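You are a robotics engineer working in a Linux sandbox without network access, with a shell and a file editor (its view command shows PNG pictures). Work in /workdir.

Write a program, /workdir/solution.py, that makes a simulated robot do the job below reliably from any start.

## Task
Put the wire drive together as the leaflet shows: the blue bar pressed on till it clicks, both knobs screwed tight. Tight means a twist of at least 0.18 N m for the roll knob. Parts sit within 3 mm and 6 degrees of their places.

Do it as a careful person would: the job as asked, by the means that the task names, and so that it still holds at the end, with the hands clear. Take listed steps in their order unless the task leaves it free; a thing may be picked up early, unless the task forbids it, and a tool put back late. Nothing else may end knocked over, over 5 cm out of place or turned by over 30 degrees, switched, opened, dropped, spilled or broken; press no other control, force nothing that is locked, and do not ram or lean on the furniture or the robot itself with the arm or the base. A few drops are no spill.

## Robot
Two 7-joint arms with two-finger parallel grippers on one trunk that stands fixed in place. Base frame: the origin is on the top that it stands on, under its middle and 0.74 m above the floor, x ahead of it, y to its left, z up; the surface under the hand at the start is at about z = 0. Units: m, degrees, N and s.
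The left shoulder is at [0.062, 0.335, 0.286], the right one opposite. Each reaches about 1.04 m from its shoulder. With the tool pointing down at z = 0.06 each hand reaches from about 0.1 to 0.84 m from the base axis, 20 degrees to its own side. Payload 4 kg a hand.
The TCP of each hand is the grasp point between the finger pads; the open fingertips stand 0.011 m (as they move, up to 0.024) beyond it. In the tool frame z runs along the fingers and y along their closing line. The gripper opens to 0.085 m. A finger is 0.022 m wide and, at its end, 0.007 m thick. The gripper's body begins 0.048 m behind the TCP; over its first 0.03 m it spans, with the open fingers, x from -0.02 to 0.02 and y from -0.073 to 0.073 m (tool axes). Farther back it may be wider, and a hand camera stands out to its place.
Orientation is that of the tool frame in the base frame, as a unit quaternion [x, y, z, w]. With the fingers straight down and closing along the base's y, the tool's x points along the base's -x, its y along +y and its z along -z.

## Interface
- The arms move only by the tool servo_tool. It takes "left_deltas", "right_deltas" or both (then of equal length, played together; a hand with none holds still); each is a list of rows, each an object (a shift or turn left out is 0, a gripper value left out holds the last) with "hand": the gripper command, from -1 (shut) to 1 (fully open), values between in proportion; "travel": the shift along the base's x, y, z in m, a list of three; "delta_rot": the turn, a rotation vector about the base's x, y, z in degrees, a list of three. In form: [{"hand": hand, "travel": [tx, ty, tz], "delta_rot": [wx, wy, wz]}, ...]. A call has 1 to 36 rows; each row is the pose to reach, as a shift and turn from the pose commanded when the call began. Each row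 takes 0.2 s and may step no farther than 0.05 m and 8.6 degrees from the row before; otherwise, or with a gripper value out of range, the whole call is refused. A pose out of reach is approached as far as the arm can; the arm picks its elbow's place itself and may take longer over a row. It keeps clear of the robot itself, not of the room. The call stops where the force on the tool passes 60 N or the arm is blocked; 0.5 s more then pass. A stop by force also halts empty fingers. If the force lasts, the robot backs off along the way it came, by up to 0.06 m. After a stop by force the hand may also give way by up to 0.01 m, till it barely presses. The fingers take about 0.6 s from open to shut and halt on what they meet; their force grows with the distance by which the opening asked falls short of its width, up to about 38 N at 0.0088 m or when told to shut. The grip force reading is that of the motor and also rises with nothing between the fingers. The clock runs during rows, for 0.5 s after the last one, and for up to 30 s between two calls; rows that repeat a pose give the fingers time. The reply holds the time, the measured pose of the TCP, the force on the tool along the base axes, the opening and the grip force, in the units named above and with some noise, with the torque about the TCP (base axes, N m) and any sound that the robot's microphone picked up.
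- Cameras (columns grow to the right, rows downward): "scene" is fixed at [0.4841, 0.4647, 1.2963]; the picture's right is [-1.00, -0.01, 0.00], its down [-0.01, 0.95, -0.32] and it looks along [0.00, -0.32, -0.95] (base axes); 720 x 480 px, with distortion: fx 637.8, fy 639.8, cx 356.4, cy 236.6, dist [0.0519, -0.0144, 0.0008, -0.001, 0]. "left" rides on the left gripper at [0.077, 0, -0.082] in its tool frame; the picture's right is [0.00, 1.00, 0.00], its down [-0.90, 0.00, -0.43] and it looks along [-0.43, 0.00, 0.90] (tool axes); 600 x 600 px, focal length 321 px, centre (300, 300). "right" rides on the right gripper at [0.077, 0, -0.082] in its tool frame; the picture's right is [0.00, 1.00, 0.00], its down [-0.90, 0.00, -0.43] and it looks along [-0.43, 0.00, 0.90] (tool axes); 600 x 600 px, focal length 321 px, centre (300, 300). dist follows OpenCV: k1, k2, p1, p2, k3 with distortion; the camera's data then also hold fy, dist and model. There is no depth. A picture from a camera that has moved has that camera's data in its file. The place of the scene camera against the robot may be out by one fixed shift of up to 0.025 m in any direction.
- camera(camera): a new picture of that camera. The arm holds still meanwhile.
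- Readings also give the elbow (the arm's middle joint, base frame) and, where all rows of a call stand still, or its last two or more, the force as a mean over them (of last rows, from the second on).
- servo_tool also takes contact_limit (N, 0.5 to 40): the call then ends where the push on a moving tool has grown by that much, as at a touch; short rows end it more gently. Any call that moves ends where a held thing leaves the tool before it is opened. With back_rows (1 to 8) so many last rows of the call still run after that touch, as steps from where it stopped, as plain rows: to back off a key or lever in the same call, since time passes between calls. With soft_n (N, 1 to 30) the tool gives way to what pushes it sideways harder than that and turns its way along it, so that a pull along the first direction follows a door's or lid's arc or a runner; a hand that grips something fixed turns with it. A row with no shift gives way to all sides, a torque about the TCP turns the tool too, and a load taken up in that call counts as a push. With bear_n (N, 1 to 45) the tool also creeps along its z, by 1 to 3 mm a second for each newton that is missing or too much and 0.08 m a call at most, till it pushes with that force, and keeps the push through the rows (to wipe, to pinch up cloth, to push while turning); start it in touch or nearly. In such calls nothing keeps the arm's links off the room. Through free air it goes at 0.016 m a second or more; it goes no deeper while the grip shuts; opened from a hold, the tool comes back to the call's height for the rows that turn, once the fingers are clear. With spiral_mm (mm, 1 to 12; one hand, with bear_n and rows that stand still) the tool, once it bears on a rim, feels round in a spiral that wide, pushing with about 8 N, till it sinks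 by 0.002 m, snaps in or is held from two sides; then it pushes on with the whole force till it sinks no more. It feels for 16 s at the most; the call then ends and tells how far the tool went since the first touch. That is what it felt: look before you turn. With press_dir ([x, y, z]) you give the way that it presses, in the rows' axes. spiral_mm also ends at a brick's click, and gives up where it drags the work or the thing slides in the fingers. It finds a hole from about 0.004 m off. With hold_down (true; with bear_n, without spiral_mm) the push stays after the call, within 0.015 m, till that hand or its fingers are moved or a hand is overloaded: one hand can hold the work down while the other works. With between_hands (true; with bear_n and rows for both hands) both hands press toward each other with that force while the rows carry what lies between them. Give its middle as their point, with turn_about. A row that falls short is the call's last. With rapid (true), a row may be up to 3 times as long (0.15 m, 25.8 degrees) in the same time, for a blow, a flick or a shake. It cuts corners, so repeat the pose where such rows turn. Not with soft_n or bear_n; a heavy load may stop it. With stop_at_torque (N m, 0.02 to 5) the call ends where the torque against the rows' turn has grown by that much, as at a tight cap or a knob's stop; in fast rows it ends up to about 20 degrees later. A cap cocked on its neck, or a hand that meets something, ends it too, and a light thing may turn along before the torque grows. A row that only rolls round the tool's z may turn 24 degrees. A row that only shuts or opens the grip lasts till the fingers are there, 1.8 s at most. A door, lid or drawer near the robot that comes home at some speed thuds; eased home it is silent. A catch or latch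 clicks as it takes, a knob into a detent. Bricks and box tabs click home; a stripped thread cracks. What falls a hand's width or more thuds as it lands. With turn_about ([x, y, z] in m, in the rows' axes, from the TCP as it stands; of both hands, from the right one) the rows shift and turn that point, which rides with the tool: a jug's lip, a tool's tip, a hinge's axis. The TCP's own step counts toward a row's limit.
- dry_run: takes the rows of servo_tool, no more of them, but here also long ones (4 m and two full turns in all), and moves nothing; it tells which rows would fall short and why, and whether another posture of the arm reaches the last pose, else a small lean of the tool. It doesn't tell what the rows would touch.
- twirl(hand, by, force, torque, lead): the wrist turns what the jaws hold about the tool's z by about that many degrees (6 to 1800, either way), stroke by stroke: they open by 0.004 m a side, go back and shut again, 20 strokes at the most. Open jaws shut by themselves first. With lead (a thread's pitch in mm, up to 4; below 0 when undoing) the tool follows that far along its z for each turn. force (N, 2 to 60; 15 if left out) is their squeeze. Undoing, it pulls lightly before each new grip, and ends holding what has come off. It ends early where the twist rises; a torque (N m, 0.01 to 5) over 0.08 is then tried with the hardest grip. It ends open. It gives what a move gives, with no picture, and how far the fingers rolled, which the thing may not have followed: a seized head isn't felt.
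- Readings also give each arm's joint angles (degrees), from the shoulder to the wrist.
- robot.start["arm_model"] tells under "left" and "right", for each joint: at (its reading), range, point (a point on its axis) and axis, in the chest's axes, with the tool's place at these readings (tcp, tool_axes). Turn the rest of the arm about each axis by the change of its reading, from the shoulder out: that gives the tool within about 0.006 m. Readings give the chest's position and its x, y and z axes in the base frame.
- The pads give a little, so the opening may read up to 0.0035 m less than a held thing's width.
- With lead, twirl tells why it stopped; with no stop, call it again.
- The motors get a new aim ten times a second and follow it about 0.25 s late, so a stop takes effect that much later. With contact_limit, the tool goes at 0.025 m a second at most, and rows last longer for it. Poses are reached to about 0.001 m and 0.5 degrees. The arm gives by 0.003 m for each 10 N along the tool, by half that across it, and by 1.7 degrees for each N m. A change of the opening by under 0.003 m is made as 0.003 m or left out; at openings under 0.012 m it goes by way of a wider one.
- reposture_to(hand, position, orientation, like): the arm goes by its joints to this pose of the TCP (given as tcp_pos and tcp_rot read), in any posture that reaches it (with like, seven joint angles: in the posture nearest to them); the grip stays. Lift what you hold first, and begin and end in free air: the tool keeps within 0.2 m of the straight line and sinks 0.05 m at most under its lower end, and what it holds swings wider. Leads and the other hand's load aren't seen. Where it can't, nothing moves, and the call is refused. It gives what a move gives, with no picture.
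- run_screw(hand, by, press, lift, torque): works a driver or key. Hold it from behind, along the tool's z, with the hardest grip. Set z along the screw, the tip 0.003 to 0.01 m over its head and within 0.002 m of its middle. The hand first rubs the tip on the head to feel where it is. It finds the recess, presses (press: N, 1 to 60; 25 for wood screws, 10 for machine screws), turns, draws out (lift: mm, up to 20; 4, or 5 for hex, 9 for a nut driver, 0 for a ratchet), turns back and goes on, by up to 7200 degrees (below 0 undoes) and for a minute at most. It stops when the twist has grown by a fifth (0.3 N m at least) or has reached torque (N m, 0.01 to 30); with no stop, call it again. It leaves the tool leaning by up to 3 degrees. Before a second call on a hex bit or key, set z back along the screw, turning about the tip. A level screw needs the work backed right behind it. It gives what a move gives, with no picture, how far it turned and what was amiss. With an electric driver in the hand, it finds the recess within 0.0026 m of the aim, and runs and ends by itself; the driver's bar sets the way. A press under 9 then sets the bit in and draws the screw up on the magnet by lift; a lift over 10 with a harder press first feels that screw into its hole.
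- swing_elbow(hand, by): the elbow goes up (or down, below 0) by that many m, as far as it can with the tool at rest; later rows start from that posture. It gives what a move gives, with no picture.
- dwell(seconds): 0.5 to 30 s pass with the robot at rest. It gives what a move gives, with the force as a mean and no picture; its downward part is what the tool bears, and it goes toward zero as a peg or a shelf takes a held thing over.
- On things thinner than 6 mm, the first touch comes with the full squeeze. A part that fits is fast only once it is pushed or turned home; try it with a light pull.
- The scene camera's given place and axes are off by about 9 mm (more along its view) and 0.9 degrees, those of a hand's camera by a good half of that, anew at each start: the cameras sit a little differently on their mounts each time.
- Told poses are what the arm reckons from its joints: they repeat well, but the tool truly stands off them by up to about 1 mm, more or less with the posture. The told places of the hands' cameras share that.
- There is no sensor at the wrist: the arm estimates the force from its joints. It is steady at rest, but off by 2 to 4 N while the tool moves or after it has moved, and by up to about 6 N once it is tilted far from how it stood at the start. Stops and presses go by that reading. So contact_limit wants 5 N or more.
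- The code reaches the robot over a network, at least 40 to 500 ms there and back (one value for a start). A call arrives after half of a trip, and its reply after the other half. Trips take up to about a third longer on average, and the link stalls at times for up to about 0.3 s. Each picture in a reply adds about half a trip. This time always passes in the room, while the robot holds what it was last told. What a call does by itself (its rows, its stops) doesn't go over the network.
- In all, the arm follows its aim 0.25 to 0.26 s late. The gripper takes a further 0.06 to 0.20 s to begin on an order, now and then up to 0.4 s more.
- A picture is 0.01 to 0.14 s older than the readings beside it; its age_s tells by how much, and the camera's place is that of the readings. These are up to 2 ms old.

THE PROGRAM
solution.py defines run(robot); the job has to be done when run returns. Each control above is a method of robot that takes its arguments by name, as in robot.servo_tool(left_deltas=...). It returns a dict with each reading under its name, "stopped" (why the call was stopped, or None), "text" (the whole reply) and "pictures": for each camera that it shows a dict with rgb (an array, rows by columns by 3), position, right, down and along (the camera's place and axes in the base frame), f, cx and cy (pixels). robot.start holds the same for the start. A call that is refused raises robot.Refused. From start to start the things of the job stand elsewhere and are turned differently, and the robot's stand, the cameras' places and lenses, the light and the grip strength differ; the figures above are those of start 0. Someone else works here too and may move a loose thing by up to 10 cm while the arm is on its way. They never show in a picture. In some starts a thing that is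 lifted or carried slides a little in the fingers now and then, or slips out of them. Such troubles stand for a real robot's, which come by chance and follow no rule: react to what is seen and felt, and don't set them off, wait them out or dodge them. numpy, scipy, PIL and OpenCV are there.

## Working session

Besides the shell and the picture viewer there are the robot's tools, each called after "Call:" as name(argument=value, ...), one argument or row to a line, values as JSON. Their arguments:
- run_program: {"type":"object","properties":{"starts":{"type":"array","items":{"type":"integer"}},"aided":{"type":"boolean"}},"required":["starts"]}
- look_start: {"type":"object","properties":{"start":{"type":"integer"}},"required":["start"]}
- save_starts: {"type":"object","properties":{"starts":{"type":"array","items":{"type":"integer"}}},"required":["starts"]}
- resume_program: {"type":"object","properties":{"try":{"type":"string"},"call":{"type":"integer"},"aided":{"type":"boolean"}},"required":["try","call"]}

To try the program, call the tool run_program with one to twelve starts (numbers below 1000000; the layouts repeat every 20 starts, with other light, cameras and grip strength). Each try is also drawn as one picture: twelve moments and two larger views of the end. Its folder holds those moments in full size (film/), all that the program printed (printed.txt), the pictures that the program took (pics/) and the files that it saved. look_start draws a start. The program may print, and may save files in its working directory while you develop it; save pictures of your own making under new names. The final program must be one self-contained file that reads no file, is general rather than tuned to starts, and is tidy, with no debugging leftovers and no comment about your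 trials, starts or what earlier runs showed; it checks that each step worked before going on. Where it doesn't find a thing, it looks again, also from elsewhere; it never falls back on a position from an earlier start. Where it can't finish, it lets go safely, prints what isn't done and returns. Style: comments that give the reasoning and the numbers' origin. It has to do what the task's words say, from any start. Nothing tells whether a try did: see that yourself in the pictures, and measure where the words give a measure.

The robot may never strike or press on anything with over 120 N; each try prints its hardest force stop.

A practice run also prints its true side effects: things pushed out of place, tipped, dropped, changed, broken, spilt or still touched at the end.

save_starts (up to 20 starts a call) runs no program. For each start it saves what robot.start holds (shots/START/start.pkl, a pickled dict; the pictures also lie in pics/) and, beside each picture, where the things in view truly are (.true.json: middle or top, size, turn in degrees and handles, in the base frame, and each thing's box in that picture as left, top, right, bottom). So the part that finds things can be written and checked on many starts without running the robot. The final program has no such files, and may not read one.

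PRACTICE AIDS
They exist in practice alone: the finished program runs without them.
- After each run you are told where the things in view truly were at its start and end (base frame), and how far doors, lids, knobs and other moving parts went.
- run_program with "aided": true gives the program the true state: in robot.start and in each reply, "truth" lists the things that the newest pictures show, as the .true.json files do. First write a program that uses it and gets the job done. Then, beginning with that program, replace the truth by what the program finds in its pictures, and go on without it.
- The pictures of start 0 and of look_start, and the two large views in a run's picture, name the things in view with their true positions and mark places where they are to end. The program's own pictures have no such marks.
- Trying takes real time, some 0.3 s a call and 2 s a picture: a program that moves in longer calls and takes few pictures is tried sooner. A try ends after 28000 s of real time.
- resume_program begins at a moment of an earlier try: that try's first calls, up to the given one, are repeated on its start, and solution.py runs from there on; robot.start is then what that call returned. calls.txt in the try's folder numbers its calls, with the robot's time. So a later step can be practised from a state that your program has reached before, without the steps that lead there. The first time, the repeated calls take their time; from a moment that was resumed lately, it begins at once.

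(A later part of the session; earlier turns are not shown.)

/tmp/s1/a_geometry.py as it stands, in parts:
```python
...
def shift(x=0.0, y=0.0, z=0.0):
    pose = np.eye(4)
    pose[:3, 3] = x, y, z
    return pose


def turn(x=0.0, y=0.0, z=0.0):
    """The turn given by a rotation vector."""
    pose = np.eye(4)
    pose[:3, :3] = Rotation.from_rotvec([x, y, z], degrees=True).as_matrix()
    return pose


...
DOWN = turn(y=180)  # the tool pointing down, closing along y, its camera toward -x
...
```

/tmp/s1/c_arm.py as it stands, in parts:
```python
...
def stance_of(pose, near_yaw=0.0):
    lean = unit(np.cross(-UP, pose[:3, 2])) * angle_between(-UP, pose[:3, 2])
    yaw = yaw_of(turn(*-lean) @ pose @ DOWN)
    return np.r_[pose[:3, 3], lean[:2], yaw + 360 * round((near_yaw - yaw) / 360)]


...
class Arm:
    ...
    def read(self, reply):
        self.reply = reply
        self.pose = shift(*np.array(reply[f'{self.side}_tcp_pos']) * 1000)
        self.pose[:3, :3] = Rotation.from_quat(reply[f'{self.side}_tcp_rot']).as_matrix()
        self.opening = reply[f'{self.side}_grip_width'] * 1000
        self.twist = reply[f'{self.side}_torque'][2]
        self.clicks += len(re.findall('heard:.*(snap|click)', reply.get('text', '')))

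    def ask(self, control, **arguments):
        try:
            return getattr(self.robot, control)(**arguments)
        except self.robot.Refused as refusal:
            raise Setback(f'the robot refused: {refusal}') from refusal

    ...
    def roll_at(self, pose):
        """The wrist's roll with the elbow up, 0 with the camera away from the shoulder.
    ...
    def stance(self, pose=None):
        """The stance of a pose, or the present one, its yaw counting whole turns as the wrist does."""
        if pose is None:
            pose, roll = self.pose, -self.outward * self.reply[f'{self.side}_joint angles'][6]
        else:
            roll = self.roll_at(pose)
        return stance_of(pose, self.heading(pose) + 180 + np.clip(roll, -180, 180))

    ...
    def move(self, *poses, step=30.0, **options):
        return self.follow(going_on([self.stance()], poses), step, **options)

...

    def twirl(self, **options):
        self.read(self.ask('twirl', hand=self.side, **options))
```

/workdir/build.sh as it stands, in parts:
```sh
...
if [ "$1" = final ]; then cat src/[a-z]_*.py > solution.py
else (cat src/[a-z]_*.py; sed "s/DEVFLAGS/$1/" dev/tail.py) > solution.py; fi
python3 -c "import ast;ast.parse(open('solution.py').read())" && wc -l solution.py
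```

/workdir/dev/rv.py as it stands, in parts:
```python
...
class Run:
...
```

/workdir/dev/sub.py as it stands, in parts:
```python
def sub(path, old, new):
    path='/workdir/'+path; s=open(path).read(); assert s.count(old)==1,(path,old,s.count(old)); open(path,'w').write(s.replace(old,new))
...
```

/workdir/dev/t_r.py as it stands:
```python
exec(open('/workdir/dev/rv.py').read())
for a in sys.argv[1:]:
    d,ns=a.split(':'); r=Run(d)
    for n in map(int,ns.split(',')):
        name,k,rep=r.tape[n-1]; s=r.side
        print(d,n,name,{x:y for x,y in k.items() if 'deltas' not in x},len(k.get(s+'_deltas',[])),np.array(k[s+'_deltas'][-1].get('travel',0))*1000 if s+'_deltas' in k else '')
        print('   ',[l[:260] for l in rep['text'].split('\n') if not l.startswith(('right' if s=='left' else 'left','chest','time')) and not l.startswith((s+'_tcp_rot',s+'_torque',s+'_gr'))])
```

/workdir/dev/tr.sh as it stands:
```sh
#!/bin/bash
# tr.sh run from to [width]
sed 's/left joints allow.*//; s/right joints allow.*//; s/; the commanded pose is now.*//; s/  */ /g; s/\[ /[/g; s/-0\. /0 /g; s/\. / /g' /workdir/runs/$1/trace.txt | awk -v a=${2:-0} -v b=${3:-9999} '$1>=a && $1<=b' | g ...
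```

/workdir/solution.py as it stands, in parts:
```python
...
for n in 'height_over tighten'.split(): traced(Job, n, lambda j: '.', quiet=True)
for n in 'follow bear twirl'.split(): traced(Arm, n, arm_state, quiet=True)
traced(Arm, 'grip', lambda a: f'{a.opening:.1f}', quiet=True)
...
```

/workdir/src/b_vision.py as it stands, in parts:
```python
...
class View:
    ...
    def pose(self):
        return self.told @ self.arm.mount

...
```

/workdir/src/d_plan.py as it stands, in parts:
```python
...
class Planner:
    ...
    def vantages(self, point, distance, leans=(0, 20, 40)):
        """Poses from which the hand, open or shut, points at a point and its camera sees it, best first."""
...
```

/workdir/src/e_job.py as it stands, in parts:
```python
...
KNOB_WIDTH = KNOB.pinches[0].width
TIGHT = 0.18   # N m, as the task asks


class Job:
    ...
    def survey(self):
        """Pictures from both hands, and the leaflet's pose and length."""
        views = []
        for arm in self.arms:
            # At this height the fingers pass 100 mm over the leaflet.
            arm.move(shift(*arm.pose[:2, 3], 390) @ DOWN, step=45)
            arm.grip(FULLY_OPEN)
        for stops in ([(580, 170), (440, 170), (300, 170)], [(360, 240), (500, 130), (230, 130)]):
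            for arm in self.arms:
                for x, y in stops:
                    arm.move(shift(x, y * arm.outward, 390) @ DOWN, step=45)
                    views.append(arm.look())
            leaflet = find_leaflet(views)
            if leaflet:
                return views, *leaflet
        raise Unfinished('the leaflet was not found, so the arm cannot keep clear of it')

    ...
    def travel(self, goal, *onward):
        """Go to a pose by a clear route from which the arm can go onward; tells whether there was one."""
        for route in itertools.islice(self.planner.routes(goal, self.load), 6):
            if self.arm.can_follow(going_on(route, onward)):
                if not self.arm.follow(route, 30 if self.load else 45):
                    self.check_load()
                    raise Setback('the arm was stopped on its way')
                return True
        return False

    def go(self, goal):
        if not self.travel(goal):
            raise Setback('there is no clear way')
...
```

```bash
cd /workdir; dev/tr.sh 027_start401 30 175 170 | grep -v "update->\|pic$" | head -120; cat /tmp/pp24.log | cut -c1-200
```

```text
 30 follow-> True t47 T[531.3 53.2 150 0 0.1 0.1] q7 134 w85.2 F[-0.3, 0.3, 1.1] Tz0.15 
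 33 follow-> True t53 T[531.2 52.9 280.5 -0.1 0 149.8] q7 2 w85.2 F[-0.8, -0.8, -0.2] Tz0.11 
 34 housing_in-> [P[530.9 50.6 -4 0 0 0.1], 0.98] 
 34 housing_in-> [P[530 50.8 -2.9 0 0 0 ], 0.94] 
 34 housing_in-> [P[529.4 51 -2.9 0 0 0.2], 0.99] 
 34 housing_in-> [P[529.1 51 -2.9 0 0 0.1], 0.99] 
 34 housing_in-> [P[529.5 50.4 -3.4 0 0 0.1], 0.93] 
 34 housing_in-> [P[529.3 52.2 -3.8 0 0 0.1], 0.96] 
 34 calibrate-> [P[-1.2 2 -2.9 0.2 0.5 0 ], P[529.4 50.8 0 0 0 0.2], [0.97, 0.89, 1.00, 0.96, 0.94, 0.99]] 
 34 trace_leaflet-> P[631.1 -162.9 0 0 0 171.5] 
 36 follow-> True t58 T[609.3 110.5 159.5 -0.1 0 -150 ] q7 -42 w85.2 F[-0.9, 1.8, 0.4] Tz0.06 
 39 follow-> True t62 T[407.6 135.3 151.7 -10.1 -17.3 -60 ] q7 -113 w85.2 F[0.0, -0.5, 0.9] Tz0.03 
 43 follow-> True t71 T[449.3 -39.8 159.2 0 -0.3 59.9] q7 65 w85.2 F[0.0, 1.9, 0.0] Tz0.06 
 46 follow-> True t75 T[609.6 -38.3 159.9 0 0.2 120 ] q7 24 w85.2 F[-3.3, 0.2, -0.3] Tz0.19 
 47 install wire guide P[529.4 50.8 71 0 0 0.2] 
 47 find wire guide P[529.4 50.8 71 0 0 0.2] 
 47 -> <wire guide P[791.4 -6.6 13 0 0 88.1] d0.7> 
 47 approach <wire guide P[791.4 -6.6 13 0 0 88.1] d0.7> 
 47 grasp-> G(T[784.9 -6.4 29.3 -1 -30 178.1] w18+10 stage)  
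 47 look_at [791.4 -6.6 13 ] 90 <wire guide P[791.4 -6.6 13 0 0 88.1] d0.7> 
 49 follow-> True t109 T[764 6.4 97.6 -8.1 -18.3 -150.1] q7 -49 w85.2 F[-0.9, 2.1, -0.3] Tz-0.05 
 50 -> [<wire guide P[791.2 -7.6 13 0 0 87.1] d1.5>, <drive roll P[692 -53.2 6 0 0 18.2] d1.3>] 
 50 grasp-> G(T[784.7 -7.2 29.3 -1.5 -30 177.1] w18+10 stage)  
 53 follow-> True t114 T[749.5 -6.7 89.9 -1.4 -30.1 177.2] q7 -32 w27.5 F[-0.7, 0.5, -1.3] Tz0.04 
 53 -> [<wire guide P[791.2 -7.6 13 0 0 87.1] d1.5>, G(T[784.7 -7.2 29.3 -1.5 -30 177.1] w18+10 stage)] 
 53 sweep <wire guide P[791.2 -7.6 13 0 0 87.1] d1.5> 
 54 SWEEP T[783.9 -8.7 52.2 0 -30 180 ] [-12.9 48.3 0 ] True
 56 follow-> True t137 T[749.8 -8.8 112.3 0.2 -29.9 -179.8] q7 -36 w0.0 F[0.2, -0.7, -0.7] Tz0.08 
 57 follow-> True t142 T[783.7 -8.1 52.5 0.1 -29.8 179.8] q7 -34 w0.0 F[0.5, -0.7, 1.2] Tz0.14 
 58 follow-> False t146 T[770.1 39.4 27.8 0 -29.8 179.6] q7 -32 w0.0 F[0.3, -0.2, 0.7] Tz0.07 
 59 follow-> True t148 T[735.9 39.8 88.2 0.1 -29.8 179.8] q7 -33 w0.0 F[0.0, -0.7, -2.0] Tz0.01 
 59 look_at [778.3 40.7 13 ] 120 <wire guide P[778.3 40.7 13 0 0 87.1] d0.0> 
 61 follow-> True t150 T[740.2 56.3 126.6 -7.5 -18.5 -149.8] q7 -45 w0.0 F[0.2, 0.3, -1.1] Tz0.03 
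 62 -> [<wire guide P[791.7 12.4 8.8 -72.4 67.2 72.4] d1.4>] 
 62 search_housing wire guide 
 62 find wire guide P[529.4 50.8 71 0 0 0.2] 
 62 -> <wire guide P[791.7 12.4 8.8 -72.4 67.2 72.4] d1.4> 
 62 approach <wire guide P[791.7 12.4 8.8 -72.4 67.2 72.4] d1.4> 
 62 grasp-> G(T[790.5 27.5 27.7 -44.9 -3.3 -85.7] w12+10 stage)  
 62 look_at [791.7 12.4 8.8] 90 <wire guide P[791.7 12.4 8.8 -72.4 67.2 72.4] d1.4> 
 64 follow-> True t153 T[763.5 24.4 93 -8 -18.1 -150.1] q7 -47 w0.0 F[0.4, 1.2, 1.0] Tz0.16 
 65 -> [<wire guide P[791.5 12.3 8.8 -71 68.2 71 ] d1.5>] 
 65 grasp-> G(T[780.1 11.8 29 0.6 -15 -177.6] w26+10 stage)  
 68 follow-> True t158 T[761.8 11.6 96.5 0.4 -14.8 -177.8] q7 -28 w36.0 F[-0.8, 1.6, 1.0] Tz0.05 
 69 grasp-> G(T[780.1 11.6 29 0.6 -15 -177.8] w26+10 stage)  
 69 -> [<wire guide P[791.4 12.1 8.8 -70.9 68.2 70.9] d1.4>, G(T[780.1 11.6 29 0.6 -15 -177.8] w26+10 stage)] (4s cpu)
 69 take <wire guide P[791.4 12.1 8.8 -70.9 68.2 70.9] d1.4> G(T[780.1 11.6 29 0.6 -15 -177.8] w26+10 stage) 
 70 follow-> True t164 T[780.4 11.1 29.2 0.6 -15.4 -177.9] q7 -28 w36.0 F[-0.8, 1.6, 0.1] Tz-0.02 
 72 fit P[791.1 12.7 8.8 -70.9 68.2 70.9] moved [-0.33, 1.18, -0.03] [-0.1 0 0 ] s0.75
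 72 -> None L([4.82, -1.19, 22.68] [-75.8 57.9 57.7] w26.0 s0.75) 
 72 set_down 
 74 follow-> True t172 T[364.3 -2.6 74.1 2.7 -15.1 -170 ] q7 -68 w26.0 F[0.4, -0.3, -0.2] Tz0.12 
 75 follow-> True t177 T[365.1 -3.2 29.4 2.7 -15.1 -170 ] q7 -69 w26.0 F[-1.2, -0.2, 2.2] Tz-0.05 
 77 follow-> True t180 T[346.8 -6.5 96.2 2.7 -15.1 -170 ] q7 -70 w36.0 F[0.1, 0.1, -1.2] Tz0.05 
 78 find wire guide P[529.4 50.8 71 0 0 0.2] 
 78 -> <wire guide P[376 0 8.8 -76.8 64.1 76.8] d1.2> 
 78 approach <wire guide P[376 0 8.8 -76.8 64.1 76.8] d1.2> 
 78 grasp-> G(T[373.6 13.2 29 -34.4 -6.2 -79.7] w12+10 stage)  
 81 follow-> True t191 T[366.4 52.6 86.4 -34.2 -6.2 -79.8] q7 -21 w21.6 F[0.4, 1.7, 1.1] Tz0.12 
 82 grasp-> G(T[373.5 14.4 29 -34.4 -6.3 -79.7] w12+10 stage)  
 82 -> [<wire guide P[375.9 1.2 8.8 -76.8 64.1 76.8] d1.4>, G(T[373.5 14.4 29 -34.4 -6.3 -79.7] w12+10 stage)] 
 82 take <wire guide P[375.9 1.2 8.8 -76.8 64.1 76.8] d1.4> G(T[373.5 14.4 29 -34.4 -6.3 -79.7] w12+10 stage) 
 83 follow-> True t196 T[373.8 14.2 29 -34.5 -6.4 -79.9] q7 -3 w21.6 F[-0.4, 1.0, 1.3] Tz0.17 
 85 fit P[376.3 -0.7 8.9 -76.8 64.1 76.8] moved [0.22, -1.84, 0.0] [0 0 0.] s1.00
 85 -> None L([-0.71, -0.12, 25.21] [82.5 -0.2 -159.7] w12.1 s1.00) 
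 85 set_down 
 88 follow-> True t208 T[231.5 -156.6 73.4 18.8 -51.3 -160 ] q7 27 w12.1 F[1.6, 0.8, -1.5] Tz0.11 
 89 follow-> True t212 T[230.8 -157.9 28.8 18.7 -51.7 -159.6] q7 24 w12.1 F[0.5, -0.5, 2.6] Tz0.16 
 91 follow-> True t216 T[177.2 -177.2 67.1 18.7 -51.7 -159.6] q7 27 w21.9 F[0.7, -0.1, -1.8] Tz-0.05 
 92 find wire guide P[529.4 50.8 71 0 0 0.2] 
 92 -> <wire guide P[247.9 -150 13 0 0 20.3] d1.5> 
 92 approach <wire guide P[247.9 -150 13 0 0 20.3] d1.5> 
 92 grasp-> G(T[247.9 -150 33 0 0 -159.7] w12+10 direct)  
 94 follow-> True t221 T[247.7 -149.3 103.5 0 0.2 -159.6] q7 53 w21.9 F[-1.2, 1.7, 0.5] Tz0.13 
 95 grasp-> G(T[249.1 -150.1 33 0 0 -159.6] w12+10 direct)  
 95 -> [<wire guide P[249.1 -150.1 13 0 0 20.4] d1.4>, G(T[249.1 -150.1 33 0 0 -159.6] w12+10 direct)] 
 95 take <wire guide P[249.1 -150.1 13 0 0 20.4] d1.4> G(T[249.1 -150.1 33 0 0 -159.6] w12+10 direct) 
 96 follow-> True t227 T[249.4 -150.2 32.8 0 0.1 -159.6] q7 50 w21.9 F[0.5, 1.6, 2.1] Tz0.0 
 98 fit P[249.1 -150.3 13 0 0 21.1] moved [-0.06, -0.02, -0.03] [0 0 0.7] s0.30
 98 -> None L([-0.37, 0.0, 20.03] [0.4 0.1 179.3] w12.1 s0.30) 
 98 insert P[529.4 50.8 71 0 0 0.2] T[529.4 50.8 91 0 0 -179.8] 
100 follow-> True t233 T[529.5 50.6 125.5 0.1 0.1 179.4] q7 112 w12.1 F[0.1, -0.4, -0.1] Tz0.18 
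100 measure_load 
101 fit P[529.2 50.5 105.4 0 0 0 ] moved [0.09, -0.17, -0.05] [0 0.1 -0.1] s0.80
101 -> None L([-0.28, 0.17, 20.08] [0.1 0.1 179.4] w12.1 s0.30) 
102 follow-> True t236 T[529.7 51 98 0.1 0.1 179.5] q7 111 w12.1 F[0.3, 0.1, 0.9] Tz0.23 
103 follow-> True t238 T[529.9 49.8 92.2 0 -0.1 179.5] q7 111 w12.1 F[1.5, -1.0, 3.4] Tz0.04 
105 follow-> True t241 T[529.8 50.8 141.3 0 -0.1 179.5] q7 113 w16.8 F[-0.5, -0.1, -0.9] Tz0.08 
107 follow-> True t242 T[529.7 50.8 141.2 0 -0.1 180 ] q7 113 w16.8 F[0.1, -0.8, -0.8] Tz0.07 
109 dry left hand would fall short: row 2 (row 2: joint 7 at its end (1 is at the shoulder); short by 0.0 m and 15.0 degrees; another posture of the arm reaches the last 
110 dry left hand would fall short: row 2 (row 2: joint 7 at its end (1 is at the shoulder); short by 0.0 m and 15.0 degrees; another posture of the arm reaches the last 
111 dry left hand would fall short: row 3, 4 (row 3: joint 7 at its end (1 is at the shoulder); short by 0.0 m and 15.0 degrees; another posture of the arm reaches the la
112 dry left hand would fall short: row 2, 3 (row 2: joint 7 at its end (1 is at the shoulder); short by 0.0 m and 15.0 degrees; another posture of the arm reaches the la
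113 dry left hand would fall short: row 3 (row 3: joint 7 at its end (1 is at the shoulder); short by 0.0 m and 15.0 degrees; another posture of the arm reaches the last 
114 dry left hand would fall short: row 2 (row 2: joint 7 at its end (1 is at the shoulder); short by 0.029 m and 16.0 degrees; another posture of the arm reaches the las
115 dry left hand would fall short: row 2 (row 2: joint 7 at its end (1 is at the shoulder); short by 0.0 m and 44.0 degrees; another posture of the arm reaches the last 
116 dry left hand would fall short: row 2 (row 2: joint 7 at its end (1 is at the shoulder); short by 0.0 m and 44.0 degrees; another posture of the arm reaches the last 
117 dry left hand would fall short: row 3, 4 (row 3: joint 7 at its end (1 is at the shoulder); short by 0.0 m and 44.0 degrees; another posture of the arm reaches the la
118 dry left hand would fall short: row 2, 3 (row 2: joint 6, 7 at its end (1 is at the shoulder); short by 0.0 m and 44.0 degrees; another posture of the arm reaches the
119 dry left hand would fall short: row 3 (row 3: joint 7 at its end (1 is at the shoulder); short by 0.0 m and 44.0 degrees; another posture of the arm reaches the last 
120 dry left hand would fall short: row 2 (row 2: joint 6, 7 at its end (1 is at the shoulder); short by 0.063 m and 47.0 degrees; another posture of the arm reaches the 
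122 follow-> True t247 T[529.2 50.5 140.6 -0.1 0.1 -89.8] q7 32 w16.8 F[0.2, 0.4, 1.1] Tz0.19 
124 dry left hand would fall short: row 3 (row 3: joint 7 at its end (1 is at the shoulder); short by 0.002 m and 15.0 degrees; another posture of the arm reaches the las
125 dry left hand would fall short: row 4 (row 4: joint 7 at its end (1 is at the shoulder); short by 0.0 m and 15.0 degrees; another posture of the arm reaches the last 
126 dry left hand would fall short: row 4, 5 (row 4: joint 7 at its end (1 is at the shoulder); short by 0.002 m and 15.0 degrees; another posture of the arm reaches the 
127 dry left hand would fall short: row 3, 4 (row 3: joint 7 at its end (1 is at the shoulder); short by 0.002 m and 15.0 degrees; another posture of the arm reaches the 
128 dry left hand would fall short: row 4 (row 4: joint 7 at its end (1 is at the shoulder); short by 0.002 m and 15.0 degrees; another posture of the arm reaches the las
129 dry left hand would fall short: row 4 (row 4: joint 6, 7 at its end (1 is at the shoulder); short by 0.013 m and 16.0 degrees; another posture of the arm reaches the 
130 dry left hand would fall short: row 3 (row 3: joint 7 at its end (1 is at the shoulder); short by 0.0 m and 45.0 degrees; another posture of the arm reaches the last 
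131 dry left hand would fall short: row 4 (row 4: joint 7 at its end (1 is at the shoulder); short by 0.0 m and 45.0 degrees; another posture of the arm reaches the last 
132 dry left hand would fall short: row 4, 5 (row 4: joint 7 at its end (1 is at the shoulder); short by 0.0 m and 45.0 degrees; another posture of the arm reaches the la
133 dry left hand would fall short: row 3, 4 (row 3: joint 7 at its end (1 is at the shoulder); short by 0.0 m and 45.0 degrees; another posture of the arm reaches the la
134 dry left hand would fall short: row 4 (row 4: joint 7 at its end (1 is at the shoulder); short by 0.0 m and 45.0 degrees; another posture of the arm reaches the last 
135 dry left hand would fall short: row 4 (row 4: joint 7 at its end (1 is at the shoulder); short by 0.036 m and 47.0 degrees; another posture of the arm reaches the las
136 dry left hand would fall short: row 3, 4 (row 3: joint 6, 7 at its end (1 is at the shoulder); short by 0.002 m and 15.0 degrees; another posture of the arm reaches t
137 dry left hand would fall short: row 3, 4 (row 3: joint 6, 7 at its end (1 is at the shoulder); short by 0.002 m and 15.0 degrees; another posture of the arm reaches t
138 dry left hand would fall short: row 4, 5, 6 (row 4: joint 6, 7 at its end (1 is at the shoulder); short by 0.001 m and 15.0 degrees; another posture of the arm reache
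139 dry left hand would fall short: row 3, 4, 5 (row 3: joint 6, 7 at its end (1 is at the shoulder); short by 0.002 m and 15.0 degrees; another posture of the arm reache
140 dry left hand would fall short: row 4, 5 (row 4: joint 6, 7 at its end (1 is at the shoulder); short by 0.002 m and 15.0 degrees; another posture of the arm reaches t
141 dry left hand would fall short: row 3, 4 (row 3: joint 7 at its end (1 is at the shoulder); short by 0.011 m and 17.0 degrees; another posture of the arm reaches the 
024_start212 133 drive roll 4 | None 15s | was  None . (11s cpu)
024_start212 167 drive roll 4 | None 17s | was  None . (11s cpu)
024_start212 216 pressure roll 4 | None 16s | was  None . (11s cpu)
024_start212 250 pressure roll 4 | (array([552. ,   1.3,  75.8]), array([  46.,   24., -116.]), np.float64(3.67)) 15s | was  <pressure roll P[ 552.     1.3   75.8   44.7   29.6 -126.7] d3.6> . (
024_start212 316 pressure roll 4 | None 16s | was  None . (9s cpu)
024_start212 350 pressure roll 4 | None 15s | was  None . (8s cpu)
024_start212 414 pressure roll 4 | None 16s | was  None . (10s cpu)
024_start212 478 pressure roll 4 | None 16s | was  None . (11s cpu)
024_start214 112 drive roll 4 | None 9s | was  None . (8s cpu)
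024_start214 156 drive roll 4 | None 15s | was  None . (11s cpu)
024_start214 192 drive roll 4 | None 16s | was  None . (10s cpu)
024_start214 293 pressure roll 4 | None 17s | was  None . (10s cpu)
024_start214 324 pressure roll 4 | None 16s | was  None . (8s cpu)
024_start214 364 pressure roll 4 | None 16s | was  None . (9s cpu)
024_start214 385 pressure roll 4 | None 15s | was  None . (11s cpu)
024_start214 458 pressure roll 4 | None 16s | was  None . (11s cpu)
024_start214 477 pressure roll 4 | None 15s | was  None . (11s cpu)
024_start214 550 pressure roll 4 | None 15s | was  None . (9s cpu)
024_start214 569 pressure roll 4 | None 15s | was  None . (9s cpu)
024_start225 102 drive roll 4 | (array([226. , -20.4,  76.4]), array([ 87., -26.,   0.]), np.float64(3.66)) 13s | was  <drive roll P[226.1 -20.4  76.4  81.6 -39.8  15.1] d3.8> . (11s cpu)
024_start225 230 pressure roll 4 | (array([263.5,   8.5,  64. ]), array([  1.,   1., -54.]), np.float64(3.57)) 16s | was  <pressure roll P[263.5   8.5  64.    0.9  -1.  149.4] d3.6> . (10s cp
024_start225 321 pressure roll 4 | None 17s | was  None . (9s cpu)
024_start225 434 keeper bar 4 | None 17s | was  None . (6s cpu)
024_start225 516 roll knob 4 | None 16s | was  None . (10s cpu)
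024_start225 580 roll knob 4 | None 17s | was  None . (9s cpu)
024_start225 612 roll knob 4 | None 16s | was  None . (12s cpu)
026_start309 90 drive roll 4 | None 9s | was  None . (7s cpu)
026_start309 156 drive roll 4 | None 16s | was  None . (9s cpu)
026_start310 124 drive roll 4 | None 16s | was  None . (9s cpu)
026_start310 180 pressure roll 4 | (array([623.2,  94. ,  38.1]), array([ 65.,  65., -72.]), np.float64(1.78)) 17s | was  None . (9s cpu)
026_start310 216 pressure roll 4 | None 16s | was  None . (9s cpu)
026_start310 285 pressure roll 4 | (array([563.6,  93.3,  27.8]), array([-48., 102.,  93.]), np.float64(1.94)) 16s | was  None . (9s cpu)
026_start310 332 pressure roll 4 | (array([558.3,  93.6,  31.2]), array([-41., 109.,  98.]), np.float64(1.93)) 16s | was  None . (8s cpu)
026_start310 377 pressure roll 4 | (array([561.6,  93.5,  30.8]), array([-94.,  23.,  20.]), np.float64(1.96)) 16s | was  None . (9s cpu)
026_start310 422 pressure roll 4 | (array([552.4,  91.8,  14.1]), array([-89.,  39.,  37.]), np.float64(1.95)) 16s | was  None . (10s cpu)
026_start311 289 roll knob 4 | None 17s | was  None . (8s cpu)
026_start312 116 drive roll 4 | None 15s | was  None . (9s cpu)
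026_start312 324 roll knob 4 | None 16s | was  None . (10s cpu)
026_start313 149 drive roll 4 | None 14s | was  None . (9s cpu)
026_start314 144 pressure roll 4 | None 16s | was  None . (9s cpu)
026_start315 268 roll knob 4 | None 18s | was  None . (8s cpu)
026_start317 141 pressure roll 4 | None 16s | was  None . (10s cpu)
026_start317 168 pressure roll 4 | None 17s | was  None . (9s cpu)
026_start317 368 roll knob 4 | None 17s | was  None . (10s cpu)
026_start317 432 roll knob 4 | None 17s | was  None . (9s cpu)
026_start317 496 roll knob 4 | None 17s | was  None . (8s cpu)
026_start318 140 drive roll 4 | None 18s | was  None . (9s cpu)
026_start318 204 drive roll 4 | None 17s | was  None . (10s cpu)
026_start318 268 drive roll 4 | None 17s | was  None . (10s cpu)
026_start319 79 wire guide 4 | (array([532.9,  33.9,  67.1]), array([  13., -107., -140.]), np.float64(3.77)) 12s | was  <wire guide P[ 532.9   33.8   67.1   -5.6  136.3 -104.5] d3.8> . (5s 
026_start319 229 drive roll 4 | (array([514.8,  73.5,  76.6]), array([124.,  11., 124.]), np.float64(3.76)) 17s | was  <drive roll P[514.7  73.5  76.6 -39.  -84.   41.5] d3.5> . (10s cpu)
```

```bash
cd /workdir; cat > dev/t_q.py <<'E'
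exec(open('/workdir/dev/rv.py').read())
r=Run(sys.argv[1]); s=r.side
for n in range(int(sys.argv[2]),int(sys.argv[3])):
    name,k,rep=r.tape[n-1]
    if s+'_joint angles' in rep and name not in('dry_run','camera'):
        class R: start=rep
        a=Arm(R,s); print(n,name[:5],stance_of(a.pose).round(),np.array(rep[s+'_joint angles']).round(),'elbow',(np.array(rep[s+'_elbow'])*1000).round(),'model q7 %.0f'%(-a.outward*a.roll_at(a.pose)))
E
python3 dev/t_q.py 027_start401 72 125; python3 - <<'E'
import pickle
d=pickle.load(open('/workdir/shots/0/start.pkl','rb'))
for j in d['arm_model']['left']['joints'] if 'joints' in d['arm_model']['left'] else [d['arm_model']['left']]: print(j)
E
grep -n "dry" runs/027_start401/trace.txt | head -1 | cut -c1-400; python3 dev/t_r.py 027_start401:109 | cut -c1-700
```

```text
74 servo [ 364.   -3.   74.    3.  -15. -170.] [ 72.  35.  21. 112.   4.  28. -68.] elbow [142.  99. 628.] model q7 -91
75 servo [ 365.   -3.   29.    3.  -15. -170.] [ 71.  41.  20. 114.   3.  21. -69.] elbow [156.  69. 602.] model q7 -99
76 servo [ 365.   -3.   28.    3.  -15. -170.] [ 71.  41.  20. 114.   3.  21. -69.] elbow [157.  68. 601.] model q7 -99
77 servo [ 347.   -6.   96.    3.  -15. -170.] [ 76.  32.  23. 112.   4.  31. -70.] elbow [122. 112. 641.] model q7 -91
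79 servo [ 347.   -6.   96.    3.  -15. -170.] [ 76.  32.  23. 112.   4.  31. -70.] elbow [122. 112. 640.] model q7 -91
81 servo [366.  53.  86. -34.  -6. -80.] [  10.   32.  -14.  134. -102.   22.  -21.] elbow [281. 297. 642.] model q7 -25
83 servo [374.  14.  29. -35.  -6. -80.] [  22.   43.   -6.  132. -124.   29.   -3.] elbow [327. 226. 594.] model q7 -8
84 servo [374.  14.  29. -35.  -6. -80.] [  22.   43.   -6.  132. -123.   29.   -4.] elbow [329. 229. 593.] model q7 -9
87 servo [ 231. -157.   76.   19.  -51. -160.] [  81.   66.  -30.   76. -112.  -95.   27.] elbow [124. -47. 463.] model q7 -142
88 servo [ 232. -157.   73.   19.  -51. -160.] [  81.   66.  -30.   76. -112.  -95.   27.] elbow [124. -47. 461.] model q7 -142
89 servo [ 231. -158.   29.   19.  -52. -160.] [  82.   71.  -30.   75. -110.  -94.   24.] elbow [123. -62. 426.] model q7 -146
90 servo [ 231. -158.   27.   19.  -52. -160.] [  82.   71.  -30.   75. -110.  -93.   24.] elbow [123. -62. 425.] model q7 -146
91 servo [ 177. -177.   67.   19.  -52. -160.] [  87.   70.  -31.   69. -113. -100.   27.] elbow [ 86. -62. 436.] model q7 -142
94 servo [ 248. -149.  104.   -0.    0. -160.] [  38.   55.  -59.   88. -131.  -66.   53.] elbow [334. 128. 534.] model q7 -89
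96 servo [ 249. -150.   33.   -0.    0. -160.] [  39.   60.  -54.   90. -125.  -59.   50.] elbow [346. 106. 498.] model q7 -89
97 servo [ 250. -150.   33.   -0.    0. -160.] [  39.   60.  -54.   90. -125.  -59.   50.] elbow [346. 106. 498.] model q7 -89
100 servo [530.  51. 126.   0.   0. 179.] [   1.   59.  -66.   79. -126.  -76.  112.] elbow [419. 336. 506.] model q7 -31
102 servo [530.  51.  98.   0.   0. 180.] [   1.   61.  -65.   80. -124.  -73.  111.] elbow [426. 335. 493.] model q7 -31
103 servo [530.  50.  92.  -0.  -0. 180.] [   1.   62.  -64.   81. -124.  -73.  111.] elbow [428. 334. 490.] model q7 -31
104 servo [530.  51.  91.  -0.  -0. 180.] [   1.   62.  -64.   81. -124.  -72.  111.] elbow [428. 334. 490.] model q7 -31
105 servo [530.  51. 141.  -0.  -0. 180.] [   0.   58.  -67.   78. -127.  -78.  113.] elbow [414. 337. 513.] model q7 -31
107 servo [530.  51. 141.   0.  -0. 180.] [   0.   58.  -67.   78. -127.  -78.  113.] elbow [414. 337. 513.] model q7 -31
122 servo [529.  50. 141.  -0.   0. -90.] [   6.   50.  -49.   78. -142.  -69.   32.] elbow [379. 304. 560.] model q7 -121
{'at': [24.8, 10.16, -15.42, 85.24, 2.66, 84.89, 139.84], 'range': [[-175.0, 175.0], [-126.0, 126.0], [-175.0, 175.0], [2.0, 145.0], [-175.0, 175.0], [-117.0, 117.0], [-175.0, 175.0]], 'point': [[0.06, 0.33, -0.1283], [0.0623, 0.3349, 0.0], [0.0986, 0.3251, 0.2071], [0.1282, 0.3046, 0.4145], [0.2827, 0.1657, 0.3965], [0.3631, 0.0974, 0.3872], [0.3631, 0.097, 0.2197]], 'axis': [[0.0, 0.0, -1.0], [0.4195, 0.9077, 0.0], [0.1602, -0.074, 0.9843], [0.642, 0.7653, -0.0469], [0.7605, -0.6434, -0.0878], [0.6458, 0.7635, -0.0006], [0.0005, -0.0012, -1.0]], 'slides': [False, False, False, False, False, False, False], 'tcp': [0.3631, 0.0969, 0.0777], 'tool_axes': [[-1.0, 0.0011, -0.0005], [0.0011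, 1.0, -0.0012], [0.0005, -0.0012, -1.0]]}
171:109     dry left hand would fall short: row 2 (row 2: joint 7 at its end (1 is at the shoulder); short by 0.0 m and 15.0 degrees; another posture of the arm reaches the last pose)
027_start401 109 dry_run {} 2 [-0.3 -0.  -0.2]
    ['left hand would fall short: row 2 (row 2: joint 7 at its end (1 is at the shoulder); short by 0.0 m and 15.0 degrees; another posture of the arm reaches the last pose)']
```

```bash
cd /workdir; python3 dev/t_q.py 027_start401 1 16; sed -n '105,110p' runs/027_start401/calls.txt; cat > /tmp/tail.py <<'E'

def run(robot):
    arm = Arm(robot, 'left')
    def say(tag): print(tag, stance_of(arm.pose).round(), arm.reply['left_joint angles'], arm.reply['time_s'], arm.reply['stopped'])
    say('start')
    arm.move(shift(z=150) @ arm.pose, step=45); say('up')
    arm.move(shift(440, 170, 390) @ turn(z=-150) @ DOWN, step=45); say('rest')
    for like in ([24.8, 10.2, -15.4, 85.2, 2.7, 84.9, 0],):
        try:
            r = robot.reposture_to(hand='left', position=(arm.pose[:3, 3] / 1000).tolist(), orientation=Rotation.from_matrix(arm.pose[:3, :3]).as_quat().tolist(), like=like)
            arm.read(r); say('after'); print(r['text'][:300])
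        except robot.Refused as e:
            print('refused', e)
E
cat src/a_geometry.py src/b_vision.py src/c_arm.py /tmp/tail.py > solution.py
```

```text
1 servo [358. 113. 389.   0.  -0.   0.] [ 16.   9. -24.  83.   4.  89. 140.] elbow [121. 319. 702.] model q7 143
2 servo [358. 113. 389.   0.  -0.   0.] [ 16.   9. -24.  83.   4.  89. 140.] elbow [121. 319. 702.] model q7 143
3 servo [580. 170. 390.   0.  -0.  -0.] [ 10.  36. -19.  43.  11. 103. 157.] elbow [301. 295. 629.] model q7 163
5 servo [440. 170. 390.   0.  -0.   0.] [  6.  15. -23.  75.   6.  91. 152.] elbow [166. 325. 693.] model q7 156
7 servo [300. 170. 390.   0.  -0.   0.] [  6.  -3. -26.  94.  -1.  89. 149.] elbow [ 35. 339. 706.] model q7 146
9 servo [300. 170. 390.   0.  -0.   0.] [  6.  -3. -26.  94.  -1.  89. 149.] elbow [ 35. 339. 706.] model q7 146
11 servo [300. 170. 390.   0.  -0.  -0.] [  6.  -3. -26.  94.  -1.  89. 149.] elbow [ 35. 339. 706.] model q7 146
13 servo [300. 170. 390.   0.  -0.   0.] [  6.  -3. -25.  94.  -1.  89. 149.] elbow [ 35. 339. 706.] model q7 146
15 servo [300. 170. 390.   0.  -0.  -0.] [  6.  -3. -26.  94.  -1.  89. 149.] elbow [ 35. 339. 706.] model q7 146
105 240.7 s servo_tool
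106 240.8 s dry_run
107 242.0 s servo_tool
108 242.1 s camera
109 242.3 s dry_run
110 242.3 s dry_run
```

Call:
resume_program(
  try="027_start401",
  call=107,
)

```text
start 401: the program ran to its end; ended at 257 s after 3 calls; force stops 0; side effects: none; picture: runs/028_start401/film.png
truly, at the start (base frame, m): drive roll middle [0.693, -0.054, 0.006], turned -162.0 degrees; pressure roll middle [0.35, -0.093, 0.006], turned 158.0 degrees; drive roll middle [0.278, -0.075, 0.006], turned 16.0 degrees; pressure roll middle [0.485, 0.152, 0.006], turned -42.0 degrees; wire guide middle [0.792, -0.008, 0.013], turned 88.0 degrees; roll knob middle [0.701, 0.027, 0.016], turned -88.0 degrees; roll knob middle [0.461, -0.063, 0.016], turned 86.0 degrees; keeper bar middle [0.176, 0.058, 0.008], turned 126.0 degrees; leaflet middle [0.611, -0.256, 0.133], turned 171.0 degrees
truly, at the end (base frame, m): drive roll middle [0.693, -0.054, 0.006], turned -162.0 degrees; pressure roll middle [0.35, -0.093, 0.006], turned 158.0 degrees; drive roll middle [0.278, -0.075, 0.006], turned 16.0 degrees; pressure roll middle [0.485, 0.152, 0.006], turned -42.0 degrees; wire guide middle [0.53, 0.05, 0.071], turned 0.0 degrees; roll knob middle [0.701, 0.027, 0.016], turned -88.0 degrees; roll knob middle [0.461, -0.063, 0.016], turned 86.0 degrees; keeper bar middle [0.176, 0.058, 0.008], turned 126.0 degrees
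start [530.  51. 141.   0.  -0. 180.] [0.4, 58.1, -66.8, 77.9, -126.9, -77.5, 112.6] 242.0 None
up [530.  51. 291.   0.   0. 180.] [3.2, 49.5, -71.3, 61.1, -133.7, -95.8, 120.3] 244.0 None
rest [ 440.  170.  390.   -0.    0. -150.] [-21.3, 29.9, -77.9, 74.1, -150.7, -97.9, 99.6] 246.2 None
after [ 440.  170.  390.    0.    0. -150.] [41.5, 14.0, 25.9, 76.1, -6.1, 91.6, -46.3] 256.7 None
time_s: 256.7
left_tcp_pos: [0.4398, 0.1701, 0.3905]
left_tcp_rot: [0.966, 0.257, -0.003, -0.001]
left_wrist_force: [0.8, -0.4, -0.4]
left_torque: [0.01, 0.08, 0.11]
left_grip_width: 0.0168
left_grasp_force: 0.1
left_joint angles: [41.5, 14.0, 25.9, 76.1, -6.1, 91.6, -46.3]
left_elbow: [0.1419, 0.26
```

```bash
cd /workdir; python3 - <<'E'
exec(open('dev/sub.py').read())
A='src/c_arm.py'
sub(A,'''        self.opening = reply[f'{self.side}_grip_width'] * 1000
''','''        self.opening = reply[f'{self.side}_grip_width'] * 1000
        self.bend, self.roll = np.multiply(reply[f'{self.side}_joint angles'][5:], (1, -self.outward))
''')
sub(A,'''            pose, roll = self.pose, -self.outward * self.reply[f'{self.side}_joint angles'][6]
''','''            pose, roll = self.pose, self.roll
''')
sub(A,'''    def twirl(self, **options):''','''    def reposture(self):
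        """Bring the elbow up and the wrist's bend down, the tool ending where it is."""
        self.read(self.ask('reposture_to', hand=self.side, position=self.reply[f'{self.side}_tcp_pos'],
                           orientation=self.reply[f'{self.side}_tcp_rot'], like=[0, 15, 0, 75, 0, 90, 0]))

    def twirl(self, **options):''')
J='src/e_job.py'
sub(J,'''TIGHT = 0.18   # N m, as the task asks
''','''TIGHT = 0.18   # N m, as the task asks
ALOFT = 390.0  # at this height the fingers pass 100 mm over the leaflet
''')
sub(J,'''            # At this height the fingers pass 100 mm over the leaflet.
            arm.move(shift(*arm.pose[:2, 3], 390) @ DOWN, step=45)''','''            arm.move(shift(*arm.pose[:2, 3], ALOFT) @ DOWN, step=45)''')
sub(J,"y * arm.outward, 390)","y * arm.outward, ALOFT)")
sub(J,'''        """Go to a pose by a clear route from which the arm can go onward; tells whether there was one."""
''','''        """Go to a pose by a clear route from which the arm can go onward; tells whether there was one."""
        # Leaning far, the wrist may bend over to its other side, where its roll is half a turn out.
        if self.arm.bend < 0 and not self.load:
            aloft = self.planner.vantages(np.array([440, 170 * self.arm.outward, 0]), ALOFT, (0,))
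            if any(self.take_route(tool) for tool in aloft):
                with contextlib.suppress(Setback):
                    self.arm.reposture()
        return self.take_route(goal, onward)

    def take_route(self, goal, onward=()):
''')
sub('dev/tail.py',"'follow bear twirl'","'follow bear twirl reposture'")
E
OMP_NUM_THREADS=1 python3 dev/t_pp.py 026_start310:180,285,422 | cut -c1-150; dev/key.sh 026_start310 100 460 120 | head -30
```

```text
026_start310 180 pressure roll 4 | (array([623.1,  94. ,  38.1]), array([ 70., -57.,  63.]), np.float64(1.92)) 16s | was  None . (9s cpu)
026_start310 285 pressure roll 4 | (array([546.3,  94.3,  38.5]), array([-25., 120., 109.]), np.float64(1.94)) 16s | was  None . (9s cpu)
026_start310 422 pressure roll 4 | (array([548.2,  91.7,  12.1]), array([ 69., -59.,  66.]), np.float64(1.93)) 16s | was  None . (10s cpu)
105 approach <drive roll P[425.3 -0.3 6 0 0 30.4] d1.5> 
108 !! the drive roll is not where it was
124 approach <drive roll P[425 1 6 0 0 30.] d1.1> 
130 take <drive roll P[425.7 0.4 6 0 0 30.6] d1.5> G(T[422.3 -1.7 27.1 0 0 -149.4] w36+10 direct) 
149 height_over-> 0.04  
149 install pressure roll P[613.7 34.6 67 0 0 -0.2] 
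149 approach <pressure roll P[439.7 133.6 6 0 0 -9.2] d1.0> 
152 take <pressure roll P[439.8 132.9 6 0 0 8.2] d1.4> G(T[442.4 137.1 27.5 0 0 -121.8] w30+10 direct) 
157 follow-> False t293 T[611.9 28.5 129.7 0.2 0 89.5] stopped in row 27 (left hand
157 !! the pressure roll slipped out
167 height_over-> None  
180 approach <pressure roll P[747.9 254 6 0 0 -7.8] d1.5> 
184 take <pressure roll P[747.4 253.7 6 0 0 -9.1] d1.4> G(T[748.2 258.6 27.5 0 0 -99.1] w30+10 direct) 
203 height_over-> -0.43  
203 install pressure roll P[545.7 34.9 67 0 0 -0.2] 
270 !! no pressure roll was found
312 approach <pressure roll P[719.7 -41.1 6 0 0 0 ] d0.4> 
316 !! the pressure roll is not where it was
359 approach <pressure roll P[719.9 -41.1 6 0 0 0 ] d0.4> 
362 !! the pressure roll is not where it was
404 approach <pressure roll P[719.8 -41 6 0 0 3.1] d0.4> 
407 !! the pressure roll is not where it was
449 approach <pressure roll P[719.6 -41.4 6 0 0 0 ] d0.4> 
452 !! the pressure roll is not where it was
455 approach <pressure roll P[558.6 -90.6 15 -85 57.6 85 ] d0.9> 
455 grasp-> None  (3s cpu)
458 grasp-> None  
458 !! no way to take the pressure roll was found
```

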